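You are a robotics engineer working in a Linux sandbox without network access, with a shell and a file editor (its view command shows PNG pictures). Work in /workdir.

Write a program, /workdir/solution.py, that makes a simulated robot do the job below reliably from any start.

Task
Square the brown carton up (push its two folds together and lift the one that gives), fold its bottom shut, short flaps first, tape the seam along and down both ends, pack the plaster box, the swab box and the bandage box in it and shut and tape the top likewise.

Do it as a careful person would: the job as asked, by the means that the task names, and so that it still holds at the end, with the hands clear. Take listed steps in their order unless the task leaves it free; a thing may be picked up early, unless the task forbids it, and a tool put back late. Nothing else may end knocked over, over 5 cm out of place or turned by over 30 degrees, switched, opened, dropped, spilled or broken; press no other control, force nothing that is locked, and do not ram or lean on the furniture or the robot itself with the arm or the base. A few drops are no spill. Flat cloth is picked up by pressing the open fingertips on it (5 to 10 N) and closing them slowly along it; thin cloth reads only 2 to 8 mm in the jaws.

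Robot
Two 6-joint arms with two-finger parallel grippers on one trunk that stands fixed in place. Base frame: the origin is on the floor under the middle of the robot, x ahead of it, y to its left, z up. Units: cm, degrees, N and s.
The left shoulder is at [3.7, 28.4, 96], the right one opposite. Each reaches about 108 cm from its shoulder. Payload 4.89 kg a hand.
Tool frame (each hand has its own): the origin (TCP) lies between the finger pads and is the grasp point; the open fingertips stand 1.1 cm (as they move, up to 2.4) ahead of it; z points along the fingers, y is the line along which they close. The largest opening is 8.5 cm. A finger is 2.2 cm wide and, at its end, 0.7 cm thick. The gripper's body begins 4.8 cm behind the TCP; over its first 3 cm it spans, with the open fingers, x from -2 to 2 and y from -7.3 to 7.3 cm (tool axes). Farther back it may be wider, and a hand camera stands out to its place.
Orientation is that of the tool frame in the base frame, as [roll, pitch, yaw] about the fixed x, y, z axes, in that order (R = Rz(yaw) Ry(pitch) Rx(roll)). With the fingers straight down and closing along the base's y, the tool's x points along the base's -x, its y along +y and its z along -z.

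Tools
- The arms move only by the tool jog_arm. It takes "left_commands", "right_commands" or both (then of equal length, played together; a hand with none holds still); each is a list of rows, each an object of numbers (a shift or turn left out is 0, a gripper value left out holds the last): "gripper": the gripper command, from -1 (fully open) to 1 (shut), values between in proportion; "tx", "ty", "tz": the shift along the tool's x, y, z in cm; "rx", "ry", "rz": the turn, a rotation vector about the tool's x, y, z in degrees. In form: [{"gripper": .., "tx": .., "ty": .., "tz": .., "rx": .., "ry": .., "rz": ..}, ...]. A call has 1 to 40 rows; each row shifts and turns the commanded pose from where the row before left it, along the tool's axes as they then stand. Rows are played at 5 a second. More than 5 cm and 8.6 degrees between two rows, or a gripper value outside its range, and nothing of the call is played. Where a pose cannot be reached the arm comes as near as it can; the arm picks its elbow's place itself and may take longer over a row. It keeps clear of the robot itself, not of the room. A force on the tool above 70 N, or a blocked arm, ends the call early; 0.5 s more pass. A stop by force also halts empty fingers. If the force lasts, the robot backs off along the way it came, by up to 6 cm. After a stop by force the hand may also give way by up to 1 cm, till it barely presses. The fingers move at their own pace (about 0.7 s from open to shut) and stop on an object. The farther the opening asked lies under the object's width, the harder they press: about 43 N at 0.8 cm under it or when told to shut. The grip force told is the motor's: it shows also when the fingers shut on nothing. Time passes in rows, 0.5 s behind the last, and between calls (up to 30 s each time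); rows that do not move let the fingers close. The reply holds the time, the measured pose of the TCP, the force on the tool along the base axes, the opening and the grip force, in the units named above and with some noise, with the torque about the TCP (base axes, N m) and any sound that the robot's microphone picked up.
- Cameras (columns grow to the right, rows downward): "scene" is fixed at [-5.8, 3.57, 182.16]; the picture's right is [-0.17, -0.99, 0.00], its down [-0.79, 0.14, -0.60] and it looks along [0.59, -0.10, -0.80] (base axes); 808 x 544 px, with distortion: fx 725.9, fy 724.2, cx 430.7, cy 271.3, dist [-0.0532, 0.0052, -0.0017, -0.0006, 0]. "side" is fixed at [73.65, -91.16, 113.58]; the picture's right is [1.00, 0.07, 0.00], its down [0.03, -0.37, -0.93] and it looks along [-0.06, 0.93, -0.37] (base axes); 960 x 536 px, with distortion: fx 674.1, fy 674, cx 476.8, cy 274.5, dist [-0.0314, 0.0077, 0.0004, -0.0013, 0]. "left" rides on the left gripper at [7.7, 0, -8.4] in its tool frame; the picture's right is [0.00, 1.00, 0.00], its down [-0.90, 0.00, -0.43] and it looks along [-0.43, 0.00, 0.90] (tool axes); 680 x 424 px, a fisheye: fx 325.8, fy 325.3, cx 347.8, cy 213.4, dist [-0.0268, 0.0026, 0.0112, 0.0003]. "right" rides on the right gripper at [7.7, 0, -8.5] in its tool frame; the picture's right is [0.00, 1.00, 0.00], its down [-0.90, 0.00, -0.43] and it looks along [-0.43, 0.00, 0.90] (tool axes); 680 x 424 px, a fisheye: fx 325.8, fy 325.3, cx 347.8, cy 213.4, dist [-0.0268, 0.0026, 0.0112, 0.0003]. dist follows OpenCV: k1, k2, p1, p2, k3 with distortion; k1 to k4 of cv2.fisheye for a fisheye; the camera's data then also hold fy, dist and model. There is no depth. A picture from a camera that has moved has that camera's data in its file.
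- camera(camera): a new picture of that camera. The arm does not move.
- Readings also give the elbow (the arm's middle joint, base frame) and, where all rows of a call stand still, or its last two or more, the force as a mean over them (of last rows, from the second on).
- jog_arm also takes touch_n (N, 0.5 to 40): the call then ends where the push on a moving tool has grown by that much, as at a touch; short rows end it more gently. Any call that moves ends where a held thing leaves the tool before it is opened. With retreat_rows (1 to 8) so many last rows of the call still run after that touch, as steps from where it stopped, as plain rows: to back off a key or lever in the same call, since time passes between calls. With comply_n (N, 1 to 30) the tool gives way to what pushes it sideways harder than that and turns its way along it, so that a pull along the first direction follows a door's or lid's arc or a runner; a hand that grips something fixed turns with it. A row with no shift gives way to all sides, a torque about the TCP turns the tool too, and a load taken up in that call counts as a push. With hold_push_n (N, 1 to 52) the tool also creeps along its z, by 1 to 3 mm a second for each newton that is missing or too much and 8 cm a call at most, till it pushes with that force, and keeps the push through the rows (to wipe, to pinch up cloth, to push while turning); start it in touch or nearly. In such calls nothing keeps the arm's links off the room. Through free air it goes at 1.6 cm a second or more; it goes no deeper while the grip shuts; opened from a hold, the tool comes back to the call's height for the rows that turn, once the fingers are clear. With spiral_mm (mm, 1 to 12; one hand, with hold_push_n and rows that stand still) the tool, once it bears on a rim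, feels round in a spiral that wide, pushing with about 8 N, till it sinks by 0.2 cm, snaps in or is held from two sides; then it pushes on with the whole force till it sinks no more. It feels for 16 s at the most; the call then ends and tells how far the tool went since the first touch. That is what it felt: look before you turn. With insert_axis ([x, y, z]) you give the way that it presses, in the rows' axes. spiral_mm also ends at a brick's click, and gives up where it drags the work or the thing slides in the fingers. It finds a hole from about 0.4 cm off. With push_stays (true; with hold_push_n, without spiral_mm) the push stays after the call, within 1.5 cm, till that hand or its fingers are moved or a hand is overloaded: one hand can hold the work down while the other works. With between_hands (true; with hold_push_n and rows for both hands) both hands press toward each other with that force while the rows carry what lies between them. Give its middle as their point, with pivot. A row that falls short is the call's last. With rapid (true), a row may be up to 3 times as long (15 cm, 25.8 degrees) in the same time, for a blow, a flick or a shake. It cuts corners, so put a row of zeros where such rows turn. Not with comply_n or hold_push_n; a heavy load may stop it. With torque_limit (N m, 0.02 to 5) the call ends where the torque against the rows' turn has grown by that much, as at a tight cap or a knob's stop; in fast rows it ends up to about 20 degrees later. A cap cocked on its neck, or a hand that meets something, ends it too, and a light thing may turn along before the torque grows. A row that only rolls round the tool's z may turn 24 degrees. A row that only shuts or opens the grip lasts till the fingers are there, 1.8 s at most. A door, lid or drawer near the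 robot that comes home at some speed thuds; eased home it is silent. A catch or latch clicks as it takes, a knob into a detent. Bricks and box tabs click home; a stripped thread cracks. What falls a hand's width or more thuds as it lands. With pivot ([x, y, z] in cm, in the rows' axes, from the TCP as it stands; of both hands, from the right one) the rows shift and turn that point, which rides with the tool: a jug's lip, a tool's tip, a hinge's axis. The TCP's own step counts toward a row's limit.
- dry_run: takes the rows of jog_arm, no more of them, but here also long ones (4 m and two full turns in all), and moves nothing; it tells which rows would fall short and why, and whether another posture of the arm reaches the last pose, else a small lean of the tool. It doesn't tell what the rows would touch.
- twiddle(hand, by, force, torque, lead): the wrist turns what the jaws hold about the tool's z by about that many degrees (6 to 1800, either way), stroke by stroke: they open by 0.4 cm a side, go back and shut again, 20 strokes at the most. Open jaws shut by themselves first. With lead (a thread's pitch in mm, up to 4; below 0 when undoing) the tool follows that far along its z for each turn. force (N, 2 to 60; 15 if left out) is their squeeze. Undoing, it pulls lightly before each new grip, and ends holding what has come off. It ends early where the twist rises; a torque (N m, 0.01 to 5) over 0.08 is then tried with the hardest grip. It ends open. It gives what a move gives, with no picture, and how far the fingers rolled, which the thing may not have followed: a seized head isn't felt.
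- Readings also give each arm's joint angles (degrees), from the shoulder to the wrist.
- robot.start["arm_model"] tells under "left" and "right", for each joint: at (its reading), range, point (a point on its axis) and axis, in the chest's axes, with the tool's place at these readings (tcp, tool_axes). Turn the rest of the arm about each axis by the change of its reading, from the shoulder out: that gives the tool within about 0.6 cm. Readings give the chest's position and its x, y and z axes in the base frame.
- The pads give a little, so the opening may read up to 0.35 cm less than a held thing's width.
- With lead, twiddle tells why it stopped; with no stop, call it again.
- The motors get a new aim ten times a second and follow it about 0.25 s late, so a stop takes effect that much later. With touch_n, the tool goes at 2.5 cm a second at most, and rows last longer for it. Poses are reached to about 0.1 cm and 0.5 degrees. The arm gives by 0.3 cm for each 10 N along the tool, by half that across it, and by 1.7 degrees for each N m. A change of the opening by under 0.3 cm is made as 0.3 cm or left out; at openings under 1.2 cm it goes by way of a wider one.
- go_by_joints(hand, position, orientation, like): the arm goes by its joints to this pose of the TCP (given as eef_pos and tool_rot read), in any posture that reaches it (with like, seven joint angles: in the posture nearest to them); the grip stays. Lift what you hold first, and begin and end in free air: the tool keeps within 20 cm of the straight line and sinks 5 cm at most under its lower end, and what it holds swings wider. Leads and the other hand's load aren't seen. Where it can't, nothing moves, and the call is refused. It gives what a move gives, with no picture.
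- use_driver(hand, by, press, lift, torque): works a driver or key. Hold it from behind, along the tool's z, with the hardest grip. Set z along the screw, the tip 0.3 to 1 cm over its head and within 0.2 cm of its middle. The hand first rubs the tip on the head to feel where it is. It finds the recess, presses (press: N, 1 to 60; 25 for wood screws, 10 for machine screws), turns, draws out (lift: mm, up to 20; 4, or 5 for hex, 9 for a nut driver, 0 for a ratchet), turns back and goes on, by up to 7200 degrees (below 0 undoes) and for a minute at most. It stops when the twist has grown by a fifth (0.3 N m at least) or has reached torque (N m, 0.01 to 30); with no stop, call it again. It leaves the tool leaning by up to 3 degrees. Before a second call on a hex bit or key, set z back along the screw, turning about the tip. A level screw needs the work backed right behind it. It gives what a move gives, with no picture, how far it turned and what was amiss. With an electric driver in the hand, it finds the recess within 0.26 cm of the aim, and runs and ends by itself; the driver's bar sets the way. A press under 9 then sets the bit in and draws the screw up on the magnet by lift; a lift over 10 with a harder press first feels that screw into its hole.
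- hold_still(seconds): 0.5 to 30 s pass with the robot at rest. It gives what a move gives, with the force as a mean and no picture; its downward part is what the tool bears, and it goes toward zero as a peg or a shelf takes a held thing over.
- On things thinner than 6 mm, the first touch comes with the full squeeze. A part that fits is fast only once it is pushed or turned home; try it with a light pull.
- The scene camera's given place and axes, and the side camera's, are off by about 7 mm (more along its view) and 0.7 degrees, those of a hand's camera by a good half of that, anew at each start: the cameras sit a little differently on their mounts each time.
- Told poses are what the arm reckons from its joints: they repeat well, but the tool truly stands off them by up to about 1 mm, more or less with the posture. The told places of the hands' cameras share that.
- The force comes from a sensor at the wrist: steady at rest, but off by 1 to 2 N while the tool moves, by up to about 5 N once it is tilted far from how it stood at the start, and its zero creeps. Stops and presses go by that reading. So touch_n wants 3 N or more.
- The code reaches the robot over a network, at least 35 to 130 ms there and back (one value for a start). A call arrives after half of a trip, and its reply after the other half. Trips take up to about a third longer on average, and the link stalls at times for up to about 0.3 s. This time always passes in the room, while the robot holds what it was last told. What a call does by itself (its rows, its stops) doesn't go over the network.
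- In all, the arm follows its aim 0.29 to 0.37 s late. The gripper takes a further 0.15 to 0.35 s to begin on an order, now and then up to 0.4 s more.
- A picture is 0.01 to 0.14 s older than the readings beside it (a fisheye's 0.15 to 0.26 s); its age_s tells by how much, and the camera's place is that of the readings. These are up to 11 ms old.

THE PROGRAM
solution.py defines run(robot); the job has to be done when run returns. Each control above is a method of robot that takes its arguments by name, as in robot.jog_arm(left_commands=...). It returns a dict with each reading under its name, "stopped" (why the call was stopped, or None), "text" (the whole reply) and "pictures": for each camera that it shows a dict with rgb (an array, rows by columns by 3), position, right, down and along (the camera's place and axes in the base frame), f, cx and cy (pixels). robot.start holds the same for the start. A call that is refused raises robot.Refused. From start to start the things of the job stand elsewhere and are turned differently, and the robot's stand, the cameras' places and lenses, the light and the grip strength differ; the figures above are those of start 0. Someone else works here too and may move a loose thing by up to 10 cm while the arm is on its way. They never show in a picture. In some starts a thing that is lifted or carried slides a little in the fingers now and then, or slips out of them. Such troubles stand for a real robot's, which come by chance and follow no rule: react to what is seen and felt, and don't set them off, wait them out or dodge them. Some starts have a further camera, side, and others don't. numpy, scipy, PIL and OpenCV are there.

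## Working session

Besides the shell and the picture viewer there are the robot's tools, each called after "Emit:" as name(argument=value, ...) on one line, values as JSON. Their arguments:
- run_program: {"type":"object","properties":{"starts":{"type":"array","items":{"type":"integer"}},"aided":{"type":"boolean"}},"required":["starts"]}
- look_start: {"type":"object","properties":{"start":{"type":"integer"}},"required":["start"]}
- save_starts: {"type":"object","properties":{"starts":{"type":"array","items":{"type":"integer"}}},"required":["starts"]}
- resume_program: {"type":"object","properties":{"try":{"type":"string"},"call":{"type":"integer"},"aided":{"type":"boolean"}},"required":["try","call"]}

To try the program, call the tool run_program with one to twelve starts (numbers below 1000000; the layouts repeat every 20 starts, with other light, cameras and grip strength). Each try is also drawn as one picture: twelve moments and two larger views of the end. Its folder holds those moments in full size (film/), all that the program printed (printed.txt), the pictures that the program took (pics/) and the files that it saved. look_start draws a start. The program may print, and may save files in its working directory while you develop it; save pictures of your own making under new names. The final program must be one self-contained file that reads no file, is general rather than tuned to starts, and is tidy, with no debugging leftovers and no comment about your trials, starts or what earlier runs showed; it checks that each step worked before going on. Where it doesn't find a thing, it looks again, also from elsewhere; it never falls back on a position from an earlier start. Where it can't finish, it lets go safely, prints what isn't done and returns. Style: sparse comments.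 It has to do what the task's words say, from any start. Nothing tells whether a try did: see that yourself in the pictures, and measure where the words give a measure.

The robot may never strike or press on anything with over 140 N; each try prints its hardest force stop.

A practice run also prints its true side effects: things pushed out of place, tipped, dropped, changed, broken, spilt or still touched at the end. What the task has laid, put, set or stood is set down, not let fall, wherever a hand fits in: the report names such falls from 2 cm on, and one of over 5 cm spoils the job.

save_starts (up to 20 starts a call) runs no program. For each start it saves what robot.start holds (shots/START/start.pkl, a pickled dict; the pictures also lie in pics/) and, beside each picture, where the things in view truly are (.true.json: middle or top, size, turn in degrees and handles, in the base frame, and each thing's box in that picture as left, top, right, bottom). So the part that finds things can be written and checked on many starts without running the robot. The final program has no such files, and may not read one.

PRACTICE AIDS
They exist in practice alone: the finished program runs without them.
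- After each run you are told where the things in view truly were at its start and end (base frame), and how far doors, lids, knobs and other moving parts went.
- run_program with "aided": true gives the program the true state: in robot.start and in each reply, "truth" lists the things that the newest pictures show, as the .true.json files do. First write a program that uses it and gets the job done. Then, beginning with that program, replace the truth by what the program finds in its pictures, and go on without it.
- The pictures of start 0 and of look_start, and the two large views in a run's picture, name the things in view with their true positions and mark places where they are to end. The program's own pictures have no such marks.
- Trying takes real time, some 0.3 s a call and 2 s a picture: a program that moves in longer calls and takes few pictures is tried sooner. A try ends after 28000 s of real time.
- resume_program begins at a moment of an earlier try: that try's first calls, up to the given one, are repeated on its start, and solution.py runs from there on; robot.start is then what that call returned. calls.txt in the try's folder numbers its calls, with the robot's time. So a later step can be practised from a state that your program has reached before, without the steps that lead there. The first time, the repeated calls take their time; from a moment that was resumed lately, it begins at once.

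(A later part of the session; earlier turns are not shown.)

```bash
cd /workdir; for s in 195 189; do echo == $s; grep -nE "DROP|fallen|SEE.*gun|gun lifted|gun shifted|dragged|shift the|haul|TROUBLE" runs/063_start$s/log.txt | cut -c1-260 | head -60; done
```

```text
== 195
3:SEE #5 red tape gun at [32.9 -7.6] 92 err [-0.2  -0.47] 0.2 1.0 
26:SEE #14 red tape gun at [32.9 -7.2] 92 err [ 0.22 -0.57] -0.5 1.0 
28:SEE #15 red tape gun at [32.6 -8.4] 92 err [-0.92 -0.22] -0.2 1.0 
30:[DROPPED] t=188.9 stopped in row 25 (right hand): the held thing left the tool; the commanded pose is now the measured one thud | l [-4.96 -0.23 18.75] F [ 1.3 -0.8 19.8] g 8.72 | r [14.5   0.07 38.21] F [ 0.9 -0.1  0.7] g 0.0
35:SEE #19 red tape gun at [33.9 -7.5] -176 err [-0.14 -1.53] -88.7 0.95 
37:[tape gun dragged] t=228.5   | l [-4.9  -0.34 18.75] F [ 1.8 -0.1 20.2] g 8.75 | r [29.7   0.76  6.58] F [ 3.4  3.3 14.8] g 4.32
38:SEE #20 red tape gun at [ 26.6 -17.4] -175 err [-9.68  6.15] -87.5 1.0 
40:plan shift the gun 0.11 {'right': ((0, 0), -9.5, -40, -1), 'left': None}
41:plan shift the gun 0.11 {'right': ((0, 0), -9.5, -40, -1), 'left': None}
42:plan shift the gun 0.11 {'right': ((0, 0), -9.5, -40, -1), 'left': None}
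43:plan shift the gun 0.11 {'right': ((0, 0), -9.5, -40, -1), 'left': None}
44:plan shift the gun 0.11 {'right': ((0, 0), -9.5, -40, -1), 'left': None}
45:[gun lifted] t=250.3   | l [-4.9  -0.34 18.74] F [ 0.4 -0.6 20.7] g 8.75 | r [42.63  7.84  5.84] F [ 1.2 -0.7 -2.6] g 2.19
46:[gun shifted] t=256.4 stopped in row 11 (right hand): the force on the tool changed by as much as was asked; the commanded pose now lies on the row's line, as far along as the tool got  | l [-4.91 -0.34 18.74] F [ 1.  -0.4 20.5] g 8.75 | r [40.72 14.57  3. 
47:SEE #21 red tape gun at [ 27.4 -15. ] -148 err [-7.31  5.32] -60.2 0.92 
49:plan shift the gun 0.12 {'right': ((0, 0), -9.5, -40, -1), 'left': None}
50:plan shift the gun 0.12 {'right': ((0, 0), -9.5, -40, -1), 'left': None}
51:plan shift the gun 0.12 {'right': ((0, 0), -9.5, -40, -1), 'left': None}
52:plan shift the gun 0.12 {'right': ((0, 0), -9.5, -40, -1), 'left': None}
53:plan shift the gun 0.12 {'right': ((0, 0), -9.5, -40, -1), 'left': None}
54:[gun lifted] t=279.6   | l [-4.91 -0.34 18.74] F [ 1.9 -0.2 19.4] g 8.75 | r [40.81 14.    5.79] F [ 2.5 -0.8 -2. ] g 2.19
55:[gun shifted] t=285.8 stopped in row 11 (right hand): the force on the tool changed by as much as was asked; the commanded pose now lies on the row's line, as far along as the tool got  | l [-4.91 -0.34 18.74] F [ 0.5 -0.6 20.2] g 8.75 | r [40.79 14.65  2.8
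56:SEE #22 red tape gun at [ 27.9 -14.7] -148 err [-7.11  4.78] -59.8 0.92 
58:plan shift the gun 0.05 {'right': ((0, 0), -7, -40, -1), 'left': None}
59:plan shift the gun 0.12 {'right': ((0, 0), -9.5, -40, -1), 'left': None}
60:plan shift the gun 0.12 {'right': ((0, 0), -9.5, -40, -1), 'left': None}
61:plan shift the gun 0.12 {'right': ((0, 0), -9.5, -40, -1), 'left': None}
62:plan shift the gun 0.12 {'right': ((0, 0), -9.5, -40, -1), 'left': None}
63:plan shift the gun 0.05 {'right': ((0, 0), -7, -40, -1), 'left': None}
64:[gun lifted] t=308.3   | l [-4.91 -0.34 18.73] F [ 0.3 -0.5 20.4] g 8.75 | r [39.31 12.91  5.71] F [ 1.  -0.5 -2.5] g 2.19
65:[gun shifted] t=314.5 stopped in row 11 (right hand): the force on the tool changed by as much as was asked; the commanded pose now lies on the row's line, as far along as the tool got  | l [-4.91 -0.34 18.73] F [ 0.1 -0.6 20.2] g 8.75 | r [40.77 10.18  2.7
66:SEE #23 red tape gun at [ 27.5 -14.7] -178 err [-7.06  5.16] -89.8 1.0 
68:[tape gun dragged] t=340.9   | l [-4.91 -0.34 18.73] F [ 1.7 -0.4 19.6] g 8.75 | r [29.78  1.85  7.25] F [ 1.  3. 12.] g 4.24
69:SEE #24 red tape gun at [ 26.4 -16.6] -174 err [-8.9   6.32] -86.5 1.0 
71:plan shift the gun 0.06 {'right': ((0, 0), -9.5, -40, -1), 'left': None}
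72:plan shift the gun 0.06 {'right': ((0, 0), -9.5, -40, -1), 'left': None}
73:plan shift the gun 0.06 {'right': ((0, 0), -9.5, -40, -1), 'left': None}
74:plan shift the gun 0.06 {'right': ((0, 0), -9.5, -40, -1), 'left': None}
75:plan shift the gun 0.06 {'right': ((0, 0), -9.5, -40, -1), 'left': None}
76:[gun lifted] t=363.7   | l [-4.92 -0.33 18.73] F [-0.3 -0.7 20.6] g 8.75 | r [42.28  8.72  5.76] F [ 1.9  0.5 -1.6] g 2.19
77:[gun shifted] t=369.9 stopped in row 11 (right hand): the force on the tool changed by as much as was asked; the commanded pose now lies on the row's line, as far along as the tool got  | l [-4.92 -0.33 18.73] F [ 0.2 -1.  20.4] g 8.75 | r [40.84 14.72  2.7
78:SEE #25 red tape gun at [ 27.6 -14.9] -148 err [-7.25  5.08] -60.0 0.92 
80:plan shift the gun -0.04 {'right': ((0, 0), -7, -40, -1), 'left': None}
81:plan shift the gun 0.12 {'right': ((0, 0), -9.5, -40, -1), 'left': None}
82:plan shift the gun 0.12 {'right': ((0, 0), -9.5, -40, -1), 'left': None}
83:plan shift the gun 0.12 {'right': ((0, 0), -9.5, -40, -1), 'left': None}
84:plan shift the gun 0.12 {'right': ((0, 0), -9.5, -40, -1), 'left': None}
85:plan shift the gun -0.04 {'right': ((0, 0), -7, -40, -1), 'left': None}
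86:[gun lifted] t=392.1   | l [-4.9  -0.3  18.73] F [ 1.  -0.4 19.7] g 8.75 | r [38.94 12.8   5.81] F [ 1.5 -0.4 -1.2] g 2.19
87:[gun shifted] t=398.4 stopped in row 11 (right hand): the force on the tool changed by as much as was asked; the commanded pose now lies on the row's line, as far along as the tool got  | l [-4.9  -0.3  18.73] F [ 0.4 -0.6 20. ] g 8.75 | r [40.84 10.14  2.9
88:SEE #26 red tape gun at [ 27.7 -14.7] -178 err [-7.08  4.95] -89.8 1.0 
90:plan shift the gun -0.1 {'right': ((0, 0), -7, -40, -1), 'left': None}
91:plan shift the gun -0.1 {'right': ((0, 0), -7, -40, -1), 'left': None}
92:plan shift the gun -0.1 {'right': ((0, 0), -7, -40, -1), 'left': None}
93:plan shift the gun -0.1 {'right': ((0, 0), -7, -40, -1), 'left': None}
94:plan shift the gun -0.1 {'right': ((0, 0), -7, -40, -1), 'left': None}
95:plan shift the gun -0.1 {'right': ((0, 0), -7, -40, -1), 'left': None}
96:[gun lifted] t=421.6   | l [-4.9  -0.3  18.73] F [ 0.2 -0.5 20.1] g 8.75 | r [41.16  9.93  5.7 ] F [ 2.2 -0.1 -2.5] g 2.19
97:[gun shifted] t=427.7 stopped in row 11 (right hand): the force on the tool changed by as much as was asked; the commanded pose now lies on the row's line, as far along as the tool got  | l [-4.9  -0.3  18.73] F [ 0.2 -0.6 19.9] g 8.75 | r [40.79 10.07  2.9
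== 189
3:SEE #5 red tape gun at [32.6 -3.8] 86 err [-0.18 -0.13] -0.5 0.89 
30:SEE #16 red tape gun at [32.5 -3.5] 85 err [ 0.07 -0.05] -0.7 1.0 
32:plan shift the gun 1.0 {'right': ((0, 0), -9.5, 40, 1), 'left': None}
33:[gun lifted] t=209.4   | l [-5.21 -0.32 18.75] F [ 0.6 -1.1 19.7] g 8.72 | r [39.88  8.37  5.87] F [ 2.6 -2.7 -5.8] g 2.21
34:[gun shifted] t=215.4 stopped in row 11 (right hand): the force on the tool changed by as much as was asked; the commanded pose now lies on the row's line, as far along as the tool got  | l [-5.21 -0.32 18.75] F [ 1.2 -0.9 19.2] g 8.72 | r [38.42  6.25  2.8
35:SEE #17 red tape gun at [31.1 -5.3] 85 err [-1.86  1.25] -1.0 1.0 
37:SEE #18 red tape gun at [30.9 -5.9] 85 err [-0.39  0.03] 0.0 1.0 
53:DROP k 2 tilt 89 from [  6. -18.  38.] 3.31
55:SEE #21 red tape gun at [ 25.1 -18.8] 165 err [14.87 -0.18] -23.0 1.0 
57:plan shift the gun -0.06 {'right': ((0, 0), -7, -40, -1), 'left': None}
58:plan shift the gun 0.12 {'right': ((0, 0), -9.5, -40, -1), 'left': None}
59:plan shift the gun 0.12 {'right': ((0, 0), -9.5, -40, -1), 'left': None}
60:plan shift the gun 0.12 {'right': ((0, 0), -9.5, -40, -1), 'left': None}
61:plan shift the gun -0.06 {'right': ((0, 0), -7, -40, -1), 'left': None}
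62:[gun lifted] t=331.8  snap | l [-5.39  6.57 19.92] F [-4.2 -0.6 19.6] g 0.0 | r [38.9   2.26  5.95] F [-1.1 -0.5 -2.4] g 2.21
63:[gun shifted] t=337.8 stopped in row 11 (right hand): the force on the tool changed by as much as was asked; the commanded pose now lies on the row's line, as far along as the tool got  | l [-5.38  6.56 19.92] F [-3.6 -0.8 19.6] g 0.0 | r [37.62 14.18  2.99
65:SEE #22 red tape gun at [ 25.9 -11.9] -155 err [0.25 0.21] 0.0 0.92 
67:[tape gun dragged] t=365.5   | l [-5.35  6.52 19.89] F [-0.6 -0.4 20.1] g 0.0 | r [30.07  1.04  6.62] F [ 0.  -0.4 11.6] g 4.76
69:SEE #23 red tape gun at [ 25.9 -17.1] -154 err [0.28 0.31] 0.2 1.0 
71:[tape gun dragged] t=391.2   | l [-5.32  6.52 19.89] F [-0.4 -0.4 20.6] g 0.0 | r [30.05  1.33  7.47] F [-1.4 -0.3  3. ] g 4.39
72:SEE #24 red tape gun at [ 25.9 -17.1] -153 err [0.26 0.31] 0.5 1.0 
74:[tape gun dragged] t=416.2   | l [-5.3   6.52 19.89] F [ 0.5 -0.6 20.2] g 0.0 | r [30.09  1.42  7.6 ] F [-1.7 -0.9  2.8] g 4.39
75:SEE #25 red tape gun at [ 25.9 -17.2] -153 err [0.21 0.26] -0.2 1.0 
77:[tape gun dragged] t=441.1   | l [-5.27  6.52 19.89] F [ 0.9 -0.8 20.4] g 0.0 | r [30.14  1.37  7.53] F [-0.9 -0.2  2.9] g 4.39
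78:SEE #26 red tape gun at [ 26.  -17.5] -151 err [0.24 0.33] 0.5 1.0 
80:plan shift the gun -0.09 {'right': ((0, 0), -9.5, -40, -1), 'left': None}
81:plan shift the gun -0.09 {'right': ((0, 0), -9.5, -40, -1), 'left': None}
82:plan shift the gun -0.09 {'right': ((0, 0), -9.5, -40, -1), 'left': None}
83:plan shift the gun -0.09 {'right': ((0, 0), -9.5, -40, -1), 'left': None}
84:[gun lifted] t=462.7   | l [-5.26  6.53 19.89] F [ 1.1 -0.6 20.2] g 0.0 | r [39.89  9.86  5.74] F [ 0.6 -1.6 -3.8] g 2.21
85:[gun shifted] t=474.7 stopped in row 7 (right hand): the force on the tool changed by as much as was asked; the commanded pose now lies on the row's line, as far along as the tool got  | l [-5.25  6.52 19.89] F [ 0.6 -0.8 20.9] g 0.0 | r [26.41 17.02  4.08]
87:SEE #27 red tape gun at [ 25.7 -12.4] -62 err [ 0.54 -0.08] -1.2 1.0 
89:plan shift the gun 0.06 {'right': ((0, 0), -7, -40, -1), 'left': None}
90:plan shift the gun 0.12 {'right': ((0, 0), -9.5, -40, -1), 'left': None}
91:plan shift the gun 0.12 {'right': ((0, 0), -9.5, -40, -1), 'left': None}
92:plan shift the gun 0.12 {'right': ((0, 0), -9.5, -40, -1), 'left': None}
93:plan shift the gun 0.06 {'right': ((0, 0), -7, -40, -1), 'left': None}
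94:[gun lifted] t=506.9   | l [-5.25  6.52 19.89] F [ 1.  -0.5 20.4] g 0.0 | r [27.06 13.91  5.77] F [ 2.6 -2.5 -6.3] g 2.21
95:[gun shifted] t=519.6 stopped in row 10 (right hand): the force on the tool changed by as much as was asked; the commanded pose now lies on the row's line, as far along as the tool got  | l [-5.25  6.52 19.89] F [ 1.1 -1.  20.6] g 0.0 | r [37.67 14.21  3.25
97:SEE #28 red tape gun at [ 25.6 -11.5] -159 err [-0.32  0.27] 81.5 0.87 
99:[tape gun dragged] t=546.8   | l [-5.26  6.52 19.89] F [ 2.  -0.6 20.2] g 0.0 | r [29.86  1.23  7.09] F [ 1.3  4.4 11.7] g 4.49
100:[TROUBLE cannot take the tape gun] t=549.4   | l [-5.26  6.52 19.89] F [ 1.4 -1.2 20.2] g 0.0 | r [29.84  1.21 14.06] F [ 2.3 -1.6 -0.9] g 3.96
103:SEE #30 red tape gun at [ 26.7 -14.9] -172 err [0.25 0.3 ] 1.5 1.0 
105:plan shift the gun 0.03 {'right': ((0, 0), -9.5, -40, -1), 'left': None}
106:plan shift the gun 0.03 {'right': ((0, 0), -9.5, -40, -1), 'left': None}
107:plan shift the gun 0.03 {'right': ((0, 0), -9.5, -40, -1), 'left': None}
108:plan shift the gun 0.03 {'right': ((0, 0), -9.5, -40, -1), 'left': None}
109:[gun lifted] t=574.2   | l [-5.23  6.33 34.95] F [ 1.5 -0.4 -0.4] g 0.0 | r [42.19  9.67  5.8 ] F [ 0.3  0.2 -2.3] g 2.21
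110:[gun shifted] t=585.3 stopped in row 12 (right hand): the force on the tool changed by as much as was asked; the commanded pose now lies on the row's line, as far along as the tool got  | l [-5.25  6.33 34.96] F [ 1.3 -0.5 -0.2] g 0.0 | r [26.32 17.26  2.7
112:SEE #31 red tape gun at [ 26.  -11.9] -65 err [ 0.54 -0.01] 0.0 1.0 
114:plan shift the gun 0.06 {'right': ((0, 0), -7, -40, -1), 'left': None}
115:plan shift the gun 0.12 {'right': ((0, 0), -9.5, -40, -1), 'left': None}
116:plan shift the gun 0.12 {'right': ((0, 0), -9.5, -40, -1), 'left': None}
117:plan shift the gun 0.12 {'right': ((0, 0), -9.5, -40, -1), 'left': None}
118:plan shift the gun 0.06 {'right': ((0, 0), -7, -40, -1), 'left': None}
119:[gun lifted] t=618.0   | l [-5.22  6.34 34.95] F [ 1.4 -0.3 -0.3] g 0.0 | r [27.59 14.68  5.73] F [ 2.7 -2.2 -5.1] g 2.21
120:[gun shifted] t=631.0 stopped in row 12 (right hand): the force on the tool changed by as much as was asked; the commanded pose now lies on the row's line, as far along as the tool got  | l [-5.23  6.34 34.95] F [ 1.2 -0.5 -0.1] g 0.0 | r [37.71 14.22  2.8
122:SEE #32 red tape gun at [ 26.1 -11.9] -154 err [0.29 0.26] 0.5 1.0 
124:[tape gun dragged] t=658.0   | l [-5.27  6.32 34.98] F [ 1.  -0.9  0. ] g 0.0 | r [30.15  1.12  6.66] F [2.  2.5 9.2] g 4.76
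126:SEE #33 red tape gun at [ 26.4 -17.5] -157 err [0.27 0.31] 0.0 1.0 
```

```bash
cd /workdir; wc -l src/*.py; grep -nE "^    def |^def |^class " src/steps.py
```

```text
   369 src/core.py
    83 src/dev.py
   460 src/eyes.py
     2 src/lay.py
  1064 src/steps.py
     9 src/t0.py
    22 src/t1.py
    42 src/t10.py
    37 src/t11.py
    23 src/t2.py
    46 src/t3.py
    12 src/t4.py
    11 src/t5.py
    22 src/t6.py
    34 src/t7.py
    33 src/t8.py
    12 src/t9.py
  2281 total
14:def up(by, T):
18:def on_flap(outward, angle, radius, clear=0.0, inner=False):
27:def alike(A, B, period=360, within=1.2):
31:class Job:
32:    def __init__(self, robot):
41:    def furnish(self, L):
48:    def enter(self, name, T, *parts):
52:    def stand(self, stance, T):
58:    def level(self, T):
61:    def on_table(self, point):
65:    def others(self, *but):
68:    def blocks(self, *but):
73:    def plan(self, what, paths, but=('carton',), more=(), still=None, load=None, least=-0.2):
89:    def travel(self, goals, **how):
92:    def follow(self, paths, first, last=None, **how):
95:    def lift(self, by, *hands):
111:    def attempt(self, step, *arguments):
121:    def pick_up(self, hand, name, load=()):
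128:    def holds(self, hand):
131:    def let_go(self, hand, by):
134:    def carry(self, hand, goal):
146:    def put_back(self, hand):
162:    def drag(self, hand, name, near, under, way, push):
175:    def choose_place(self):
202:    def view(self, camera, reply=None):
222:    def look(self, targets, distance=42, slants=(35, 25, 45, 15), attempt=0):
243:    def survey(self):
274:    def spot(self, name, views):
285:    def see(self, *stances, hands=HANDS, slants=(35, 25, 45, 15)):
294:    def recognise(self, views, *stances, wide=False):
304:    def reach(self, name, hand, paths):
327:    def square(self):
336:    def squaring(self, F, start=0, towards=(0, 8, 15), heights=(0, 0), least=-0.2):
372:    def roomier(self):
391:    def slide(self, goal):
411:    def raise_walls(self):
448:    def feel_table(self, hand, T):
461:    def turn(self, stance):
473:    def turning(self, stance):
500:    def quarter_turn(self, stance):
530:    def short_flaps(self):
551:    def front_flap(self, left, wide=True):
571:    def back_flap(self, right):
585:    def fold_short(self):
595:    def fold_long(self, stance, again):
618:    def open_out(self):
626:    def splay(self):
648:    def seal(self, stance):
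664:    def taped(self, stance):
673:    def tape(self):
697:    def gun(self, u, z, angle):
702:    def roller(self):
705:    def gun_grasp(self, G, _=None):
712:    def trace_gun(self):
729:    def shifting(self):
766:    def hauling(self):
784:    def dragging(self):
797:    def drag_gun(self):
802:    def shift_gun(self):
828:    def take_gun(self):
852:    def bring_gun(self):
864:    def bracing(self, holding):
883:    def lay_tape(self):
944:    def packing(self, name, slot, I, size, right=None):
969:    def finger_room(self, name, I, size):
974:    def make_room(self, name, size):
995:    def pack(self, name):
1029:    def packed(self, name, view):
1037:    def steps(self):
1045:    def give_up(self):
1054:def run(robot):
```

```bash
cd /workdir; sed -n 1,175p src/steps.py
```

```text
# ---------------------------------------------------------------- the job

GUN, GUN_WEIGHT = 'tape gun', 4.5
GUN_PARTS = (((12.6, 2.2, 4.3), (-8.8, -1.7)), ((10.6, 10.6, 5.8), (3.35, 0.95)), ((8, 5, 5.8), (11.5, -4)))
GRASP = HANDLE @ tool((sin(41), 0, -cos(41)), -X, -4.7 * X)
GUN_BALLS = np.array([(14.2, -5, 4.4, 1.6), (14.2, -5, 1.4, 1.6), (10.2, -2, 2.9, 3), (3.4, 1, 2.9, 5.4),
                      (-4.8, -1.7, 2.9, 2.2), (-8.8, -1.7, 2.9, 2.2), (-13.3, -1.7, 2.9, 2.2)])
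GUN_BALLS[:, :3] = apply(inv(GRASP), GUN_BALLS[:, :3])
SLOTS = {'plaster box': 5, 'swab box': -5, 'bandage box': 4.5}


def up(by, T):
    return shift(0, 0, by) @ T


def on_flap(outward, angle, radius, clear=0.0, inner=False):
    """A point on a flap that is folded in by this angle, and its normal, seen from the middle of the opening."""
    hinge = LONG / 2 * outward - BOARD * Z if outward[0] else SHORT / 2 * outward
    along, face = cos(angle) * Z - sin(angle) * outward, sin(angle) * Z + cos(angle) * outward
    if inner:
        return hinge + radius * along - clear * face, -face
    return hinge + radius * along + (BOARD + clear) * face, face


def alike(A, B, period=360, within=1.2):
    return norm((A - B)[:2, 3]) < within and abs(wrap(yaw_of(A) - yaw_of(B), period)) < 5 * within


class Job:
    def __init__(self, robot):
        self.arms = Arms(robot)
        self.fixed = BODY
        self.loose, self.parts, self.places, self.homes = {}, {}, {}, {}
        self.offset, self.cast = {}, {}
        self.held, self.merits, self.picks = {}, [], {}

    # ------------------------------------------------------------ the room

    def furnish(self, L):
        """The table, the wall, its shelf and rail, and the leaflet, from the middle of the leaflet's foot."""
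        self.table = L
        self.fixed = [*BODY, block(L @ shift(0, -5, -36), (160, 50, 72)), block(L @ shift(0, 30, 50), (300, 20, 300)),
                      block(L @ shift(0, 10, 90), (150, 25, 43)), block(L @ shift(20, 16, 31), (100, 8, 3)),
                      block(L @ LEAFLET @ shift(0, 2, 15), (43, 4, 31))]

    def enter(self, name, T, *parts):
        self.places[name], self.parts[name] = T, parts or self.parts[name]
        self.loose[name] = [block(T @ shift(*middle, size[2] / 2), size) for size, middle in self.parts[name]]

    def stand(self, stance, T):
        """Notes how and where the carton stands; T lies on the table under the middle of its walls."""
        size, middle, height = STANCES[stance]
        self.stance, self.middle, self.mouth = stance, up(height, T), up(height + DEEP / 2, T)
        self.enter('carton', T, (size, middle))

    def level(self, T):
        return up(self.table[2, 3] - T[2, 3], T)

    def on_table(self, point):
        u, v, _ = apply(inv(self.table), point)
        return abs(u) < 65 and -35 < v < 18

    def others(self, *but):
        return [b for name, parts in self.loose.items() if name not in but for b in parts]

    def blocks(self, *but):
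        return self.fixed + self.others(*but)

    # ------------------------------------------------------------ moving

    def plan(self, what, paths, but=('carton',), more=(), still=None, load=None, least=-0.2):
        """Picks for each hand the best of the paths that its function gives; a hand without one stays where it is."""
        options = {}
        for hand, (path, *choices) in paths.items():
            options[hand] = [(sum(c.index(v) for c, v in zip(choices, how)) / 100, path(*how), how)
                             for how in itertools.product(*choices)]
        n = len(options[hand][0][1])
        for hand in set(HANDS) - set(options):
            options[hand] = [(0, [self.arms.pose(hand) if still is None else still] * n, None)]
        merit, self.picks = choose(options, self.blocks(*but) + list(more), load or self.arms.load, keep=20)
        note('plan', what, round(merit, 2), self.picks)
        self.merits.append(merit)
        if merit < least:
            raise NoWay('no way for the arms to ' + what)
        return {h: paths[h][0](*self.picks[h]) for h in paths}

    def travel(self, goals, **how):
        self.arms.travel(goals, self.blocks(), **how)

    def follow(self, paths, first, last=None, **how):
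        self.arms.go({h: p[first:last] for h, p in paths.items()}, **how)

    def lift(self, by, *hands):
        """Raises the hands as far as the furniture lets them, drawing them in where they would pass their reach."""
        paths = {}
        for hand in hands:
            self.arms.settle(hand)
            T = self.arms.aim[hand]
            for draw in (0, 3, 6, 9):
                poses = [shift(by * t * Z + draw * t * t * inward(hand, T)) @ T for t in np.linspace(0, 1, 6)]
                posture = Posture(hand, poses)
                if posture.slack[-1] > 0.2:
                    break
            room = posture.room(self.fixed)
            poses = poses[:np.flatnonzero(room >= min(room[0], 2))[-1] + 1]
            paths[hand] = poses[-1:] if draw == 0 else poses
        return self.arms.move(paths, step=1.5)

    def attempt(self, step, *arguments):
        """Tries a step, and takes the hands off the work if it fails."""
        try:
            step(*arguments)
            return True
        except Failed:
            probe('TROUBLE ' + str(sys.exc_info()[1]), cams=['scene'])
            self.lift(10, *HANDS)
            return False

    def pick_up(self, hand, name, load=()):
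        """Notes that a hand holds a thing, and where that came from."""
        self.homes.setdefault(name, self.places[name])
        self.held[hand] = name, inv(self.places[name]) @ self.arms.aim[hand], self.arms.gap(hand)
        self.arms.load[hand] = load
        del self.loose[name]

    def holds(self, hand):
        return hand in self.held and abs(self.arms.gap(hand) - self.held[hand][2]) < 0.6

    def let_go(self, hand, by):
        self.arms.release(self.held.pop(hand)[2] + by if hand in self.held else 8.5, hand)

    def carry(self, hand, goal):
        """Takes a held thing through free air, and tells whether it is still in the fingers."""
        try:
            self.travel({hand: goal})
        except Failed as trouble:
            if 'left the tool' not in str(trouble):
                raise
            probe('DROPPED', cams=['scene'])
        if not self.holds(hand):
            self.places[self.held[hand][0]] = self.level(shift(self.arms.aim[hand][:3, 3]))
        return self.holds(hand)

    def put_back(self, hand):
        """Sets a held thing down where it was taken, and tells whether it got there."""
        arms, (name, grasp, _) = self.arms, self.held[hand]
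        T = self.homes[name] @ grasp
        if self.holds(hand) and self.carry(hand, up(5, T)):
            arms.move({hand: up(1.2, T)}, step=2, rest=1) or arms.move({hand: up(-0.4, T)}, step=0.2, touch_n=5)
        there = self.holds(hand)
        probe(f'{name} down')
        self.let_go(hand, 3.3)
        if there:
            self.enter(name, self.homes[name])
        arms.settle(hand)
        clear = up(0.5, arms.aim[hand] @ shift(0, 0, -1.5))
        arms.move({hand: [clear, up(7.5, clear)]})
        return there

    def drag(self, hand, name, near, under, way, push):
        """Feels for a thing's top between two poses, and draws it along under the fingertips."""
        arms = self.arms
        arms.move({hand: near}, step=1, touch_n=4)
        push += float(arms.force(hand)[2])
        if arms.move({hand: under}, step=0.3, touch_n=4):
            start = arms.aim[hand]
            arms.move({hand: [start] * 5 + [up(start[2, 3] - T[2, 3], T) for T in way]}, step=0.8, rest=1,
                      hold_push_n=max(push, 5), insert_axis=(-start[2, :3]).tolist())
            self.enter(name, shift((way[-1] - near)[:3, 3] * (1, 1, 0)) @ self.places[name])
        probe(name + ' dragged')
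        self.lift(7, hand)

    def choose_place(self):
```

```bash
cd /workdir; sed -n 646,945p src/steps.py
```

```text
    # ------------------------------------------------------------ taping

    def seal(self, stance):
        """Shuts the flaps that stand up, short ones first, and tapes them."""
        for attempt in range(5):
            if not alike(self.places['carton'], self.place, 360, 4):
                self.turn(self.stance)
            folded = self.stance == stance or self.attempt(self.fold_short)
            if folded and self.attempt(self.fold_long, stance, attempt > 0):
                self.tape()
                if self.taped(stance):
                    return
            else:
                before = self.stance
                self.see(before, stance)
                self.stand(before, self.places['carton'])
        raise Failed('the flaps do not stay shut')

    def taped(self, stance):
        shows = np.nan
        for slants in ((48, 42, 35), (55, 40, 30)):
            shows = np.fmax(shows, tape_shows(self.see(stance, slants=slants), self.mouth))
            note('TAPE', np.round(shows, 2))
            if (shows > 0.12).all():
                break
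        return not (shows <= 0.12).any()

    def tape(self):
        arms = self.arms
        for attempt in range(5):
            self.stand(self.stance, self.level(find_seam(self.see(self.stance, hands=['right']), self.mouth)))
            report('carton', self.places['carton'], 0, 'seam', 0)
            self.take_gun()
            if (self.bring_gun() or attempt > 1) and self.holds('right'):
                break
            self.put_back('right')
            arms.bear('left', 20)
        else:
            raise Failed('cannot hold the tape gun')
        if not self.attempt(self.lay_tape):
            self.lift(np.clip(5 - self.roller()[2], 0, 10), 'right')
        u, _, z = self.roller()
        if u < 5:
            arms.move({'right': [self.gun(max(u, -10), z, -55), self.gun(10, z, -80)]})
        for _ in range(4):
            if self.put_back('right') or not self.attempt(self.take_gun):
                break
        if self.held:
            raise Failed('cannot put the tape gun down')
        self.lift(6, 'left')

    def gun(self, u, z, angle):
        """The right hand's pose with the gun's roller at this place in the plane of the seam."""
        grasp = self.held['right'][1] if 'right' in self.held else GRASP
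        return self.mouth @ shift(u, 0, z) @ spin(X, 90) @ spin(Z, angle) @ inv(ROLLER) @ grasp

    def roller(self):
        return apply(inv(self.mouth), (self.arms.pose('right') @ inv(self.held['right'][1]) @ ROLLER)[:3, 3])

    def gun_grasp(self, G, _=None):
        def path(back):
            grasp = G @ GRASP
            return [up(9 - 0.75 * back, grasp @ shift(0, 0, -back)), up(0.5, grasp @ shift(0, 0, -1.5)), grasp]

        return self.plan('take the gun', {'right': (path, (8, 4, 1.5, 0))}, [GUN], least=0.1)['right']

    def trace_gun(self):
        """Looks from several sides for the gun where it has fallen."""
        best = 0
        for attempt in range(3):
            target = up(4, self.level(self.places[GUN]))[:3, 3]
            views = [self.look({'right': target}, 32 + 6 * attempt, slants, k)[0]
                     for k, slants in enumerate(((0, 10, -10), (-20, -10, 0), (40, 30, 20)))]
            G, score = find_fallen_gun(views, self.table[2, 3], self.on_table)
            report('fallen', G, score)
            if score > max(best, 0.43):
                best = score
                self.enter(GUN, G, *GUN_PARTS)
            if best > 0.7 - 0.15 * attempt:
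                return
        if not best:
            raise Failed('cannot find the tape gun')

    def shifting(self):
        """The right hand's path that brings the gun as near as it can to lying on its plate within easy reach."""
        G = self.places[GUN]
        home = self.homes.get(GUN, G)
        for by, yaw in itertools.product((0, 2.5, -2.5, 4, -4, 7, 10, 14), (yaw_of(home), yaw_of(self.table) + 90)):
            goal = self.level(flat(*home[:3, 3] + by * inward('right', home), yaw))
            try:
                self.gun_grasp(goal)
                if self.merits[-1] > 0.45:
                    break
            except NoWay:
                pass
        self.homes[GUN] = goal
        corners = [(x + i * a / 2, y + j * b / 2, k * c) for (a, b, c), (x, y) in GUN_PARTS
                   for i, j, k in itertools.product((-1, 1), (-1, 1), (0, 1))]

        def path(nearer, turn, roll, along, lean, side):
            grasp = HANDLE @ spin(X, roll[0]) @ tool((sin(lean), 0, -cos(lean)), side * X, along * X)
            tilt = spin(Z, turn) @ shift(0, 0, 2.9) @ spin(X, roll[1]) @ shift(0, 0, -2.9)
            start = G @ grasp
            end = shift(nearer * inward('right', goal)) @ goal @ up(-apply(tilt, corners)[:, 2].min(), tilt) @ grasp
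            return [start @ shift(0, 0, -8), start, *swing('right', up(4, start), up(4, end), 5), end]

        # The side of the handle that the hand comes from, and the tilt from which the gun is left to settle.
        rolls = [roll for roll in ((0, 0), (90, -35), (-90, 35), (180, -105), (-180, 105))
                 if (G @ spin(X, roll[0]))[2, 2] > 0.35]
        body = [(T, half, slice(2)) for T, half, _ in self.loose[GUN][1:]]
        turns = sorted(range(-150, 181, 30), key=abs) if rolls else ()
        for (nearer, least), turn in itertools.product(((0, 0.3), (8, 0.3), (0, -0.1), (8, -0.1)), turns):
            try:
                choices = (partial(path, nearer, turn), rolls, (-7, -9.5, -12.5), (20, 0, 40, -20, 60, -40), (-1, 1))
                return self.plan('shift the gun', {'right': choices}, [GUN], body,
                                 load={'right': (knuckles(6),)}, least=least)['right']
            except NoWay:
                pass
        raise NoWay('cannot get at the tape gun')

    def hauling(self):
        """The right hand's path that takes the gun, standing on edge, by its roll to where its handle can be got at."""
        G = self.places[GUN]
        hub, along = apply(G, (3.35, 0.95, 2.9)), np.cross(G[:3, 2], Z)
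        if norm(along) < 0.8:
            raise NoWay('the tape gun is not on edge')

        def path(nearer, yaw, lean, side):
            way = spin(G[:3, 2], lean)[:3, :3] @ unit(np.cross(G[:3, 2], along))
            start = tool(way, side * np.cross(way, G[:3, 2]), hub - 2.5 * way)
            goal = apply(self.table, (34 - nearer, -13 - nearer, 5.3))
            end = flat(*goal, yaw_of(self.table) + yaw - yaw_of(G)) @ shift(-hub) @ start
            return [start @ shift(0, 0, -7), start, *swing('right', up(4, start), up(4, end), 5), end]

        yaws = 60, 30, 90, 0, 120, 150, 180, -150, -30, -120, -60, -90
        choices = path, (0, 4), yaws, (0, 20, -20, 40, -40, 55, -55), (-1, 1)
        return self.plan('haul the gun', {'right': choices}, [GUN], load={'right': (knuckles(8),)})['right']

    def dragging(self):
        """The right hand's path that draws the gun by its hub to where its handle can be got at."""
        G = inv(self.table) @ self.places[GUN]
        hub, handle = apply(G, [(3.3, 1, 2.9), (-8, -1.7, 2.9)])
        u, v = max(31 - handle[0], 26 - G[0, 3]), max(-19 - handle[1], 8 - self.edge - hub[1])

        def path(side, lean, toward):
            T = press(leaning(lean, -toward), side * X, fingertips(4), hub * (1, 1, 2), Z)
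            return [self.table @ shift(by) @ T for by in (7 * Z, 2.5 * Z, -2 * Z, max(19 - G[0, 3], 0) * X, (u, v, 0))]

        choices = path, (-1, 1), (0, 15, -15, 30, -30), (10, 25, 35, 45, 0)
        return self.plan('drag the gun', {'right': choices}, [GUN])['right']

    def drag_gun(self):
        over, near, under, *way = self.dragging()
        self.travel({'right': over}, gap=4)
        self.drag('right', GUN, near, under, way, 12)

    def shift_gun(self):
        arms = self.arms
        for planner, width in ((self.shifting, 2.6), (self.hauling, 5.6)):
            with suppress(NoWay):
                over, start, *_, end = planner()
                break
        else:
            return self.drag_gun()
        self.travel({'right': over}, gap=min(width + 3.4, 8.5))
        arms.move({'right': start}, step=0.5, rest=1, touch_n=8)
        arms.take(0, 'right')
        self.lift(3, 'right')
        probe('gun lifted')
        if abs(arms.gap('right') - width) < 1:
            balls = GUN_BALLS.copy()
            balls[:, :3] = apply(inv(start) @ self.places[GUN] @ GRASP, balls[:, :3])
            self.pick_up('right', GUN, (balls,))
            if self.carry('right', up(3, end)):
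                arms.move({'right': up(-4, end)}, step=0.4, touch_n=8)
                probe('gun shifted')
                self.enter(GUN, end @ inv(start) @ self.places[GUN])
        self.let_go('right', 3.3)
        arms.settle('right')
        arms.move({'right': arms.aim['right'] @ shift(0, 0, -4)}, step=1)
        self.lift(6, 'right')

    def take_gun(self):
        arms = self.arms
        for _ in range(8):
            try:
                path, _ = self.reach(GUN, 'right', self.gun_grasp)
            except Failed as trouble:
                if not isinstance(trouble, NoWay):
                    self.trace_gun()
                with suppress(NoWay):
                    self.shift_gun()
                continue
            arms.grip(5.5, 'right')
            if not arms.move({'right': path[1:]}, step=0.5, rest=1, touch_n=8):
                arms.take(0, 'right')
                if 1.7 < arms.gap('right') < 2.7:
                    self.pick_up('right', GUN, (GUN_BALLS,))
                    self.lift(5, 'right')
                    probe('gun')
                    if self.holds('right'):
                        return
                self.let_go('right', 3.3)
            self.lift(8, 'right')
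        raise Failed('cannot take the tape gun')

    def bring_gun(self):
        """Takes the gun to the right end of the seam, and tells whether it is seen to lie well in the fingers."""
        if not self.carry('right', self.gun(14.5, 3, -80)):
            return False
        view, hand = self.view('left'), self.arms.pose('right')
        G, score = find_held_gun(view, hand @ inv(GRASP))
        note('HELD', turn_of(inv(hand @ inv(GRASP)) @ G)[1].round(1), round(score, 2))
        if score > 0.35:
            self.held['right'] = GUN, inv(G) @ hand, self.held['right'][2]
        probe('gun ready', cams=['left'])
        return score > 0.35

    def bracing(self, holding):
        """The left hand's path from the seam to the back flap, and the gun's angles at the left end and at the cut."""
        C, gun, lifted = self.mouth, self.gun, up(4.5, holding)
        down = -39 if Posture('right', [gun(-13.6, 1, -39)]).room(BODY)[0] > 2 else -44

        def path(way, u, aside):
            T = C @ press(leaning(*way), spin(Z, aside)[:3, 1], fingertips(0), np.array([u, 5.6, BOARD - 0.3]), Z)
            return [lifted, *swing('left', lifted, up(4, T), 4), *[T] * 9]

        def run(cut):
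            return [gun(14.5, -4.6, -80), *[gun(7, 1.6, -80)] * 4, *[gun(u, 1.6, -65 - u) for u in (4, 0, -4, -8, -11)],
                    gun(-13.6, 1, down), gun(-12.5, -5.5, cut), gun(-16, -5.5, cut), gun(-16, 5, -55)]

        ways = [(-30, 35), (-30, 40), (-15, 40), (-15, 45), (0, 40), (0, 45), (-30, 30), (15, 40), (15, 30)]
        paths = self.plan('hold the carton from behind',
                          {'left': (path, ways, (-5, -7, -2), (30, 15, 0)), 'right': (run, (-48, down))},
                          but=['carton', *(BOXES if self.stance == 'open' else ())], load={'right': (GUN_BALLS,)})
        return paths['left'][:6], down, self.picks['right'][0]

    def lay_tape(self):
        """Runs the gun up the right end, along the seam and down the left end, and pulls the tape off."""
        arms, C, gun, roller = self.arms, self.mouth, self.gun, self.roller

        def roll(goal, **how):
            """Rolls over the top with a steady push, and gives the roller's height."""
            axis = -between(arms.aim['right'], np.reshape(goal, (-1, 4, 4))[-1], 0.5)[2, :3]
            arms.go({'right': goal}, hold_push_n=11.5 + zero, insert_axis=axis.tolist(), **how)
            arms.settle('right')
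            probe(f'rolled {roller()}')
            if not (-0.5 < roller()[2] < 3 and self.holds('right')):
                raise Failed('the roller is not on the seam')
            return roller()[2]

        def meet(side, z, angle):
            """Presses the roller on an end wall; gives where it touched, and where it has to be aimed."""
            free = arms.force('right')
            if not arms.move({'right': gun(side * 10, z, angle)}, step=0.3, touch_n=3):
                raise Failed('the roller does not meet the carton')
            touch, depth = roller()[0], 0
            for more in (1.25, 0.3, 0.3):
                depth += more
                arms.go({'right': gun(touch - side * depth, z, angle)}, step=0.3, rest=2)
                push = side * (arms.force('right') - free) @ C[:3, 0]
                if push > 5.8:
                    break
            probe(f'wall {touch:.2f} {depth:.2f} {push:.1f}N {roller()}')
            return touch, touch - side * depth

        brace, down, cut = self.bracing(arms.pose('left'))
        arms.go({'right': gun(14.5, -4.6, -80)}, step=2, rest=2)
        zero = float(arms.force('right')[2]) + GUN_WEIGHT
        wall, aim = meet(1, -4.6, -80)
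        arms.go({'right': [gun(aim, 3, -80), gun(wall - 2.2, 3, -80), gun(wall - 2.2, 2.3, -80)]}, step=0.8)
        top = roll(arms.aim['right'], rest=7, push_stays=True)
        top = roll(gun(wall - 5.5, top, -80), step=0.8, push_stays=True)
        arms.settle('left')
        arms.go({'left': brace[0]})
        arms.go({'left': brace[1:5]}, gap=0, rest=3)
        arms.go({'left': brace[5]}, step=1.2, rest=1)
        arms.bear('left', 20)
        probe('braced')
        arms.settle('right')
        top = roll([arms.aim['right']] * 2 + [gun(wall - 23.4, top, -55)], step=0.8)
        corner = (wall - 24, top + 0.3), (wall - 26, top), (wall - 26, top - 1.5)
        for down in range(down, -49, -2):
            trouble = arms.move({'right': [gun(u, z, down) for u, z in corner]}, step=0.8, turn=5, rest=2)
            if trouble != 'out of reach':
                break
        if trouble:
            raise Failed(trouble)
        far, aim = meet(-1, top - 1.5, down)
        arms.go({'right': gun(aim + 0.15, top - 7, down)}, step=0.7, rest=1)
        probe(f'down {roller()}')
        cut = min(cut, down)
        away = [gun(far + 0.4, top - 7, cut), gun(far - 3.5, top - 7, cut), gun(far - 3.5, top + 4, -55)]
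        arms.go({'right': away}, step=2)
        probe('away')

    # ------------------------------------------------------------ packing

    def packing(self, name, slot, I, size, right=None):
        """The left hand's path from over a small box at I to a slot, lengthwise, with the camera inside the flaps."""
```

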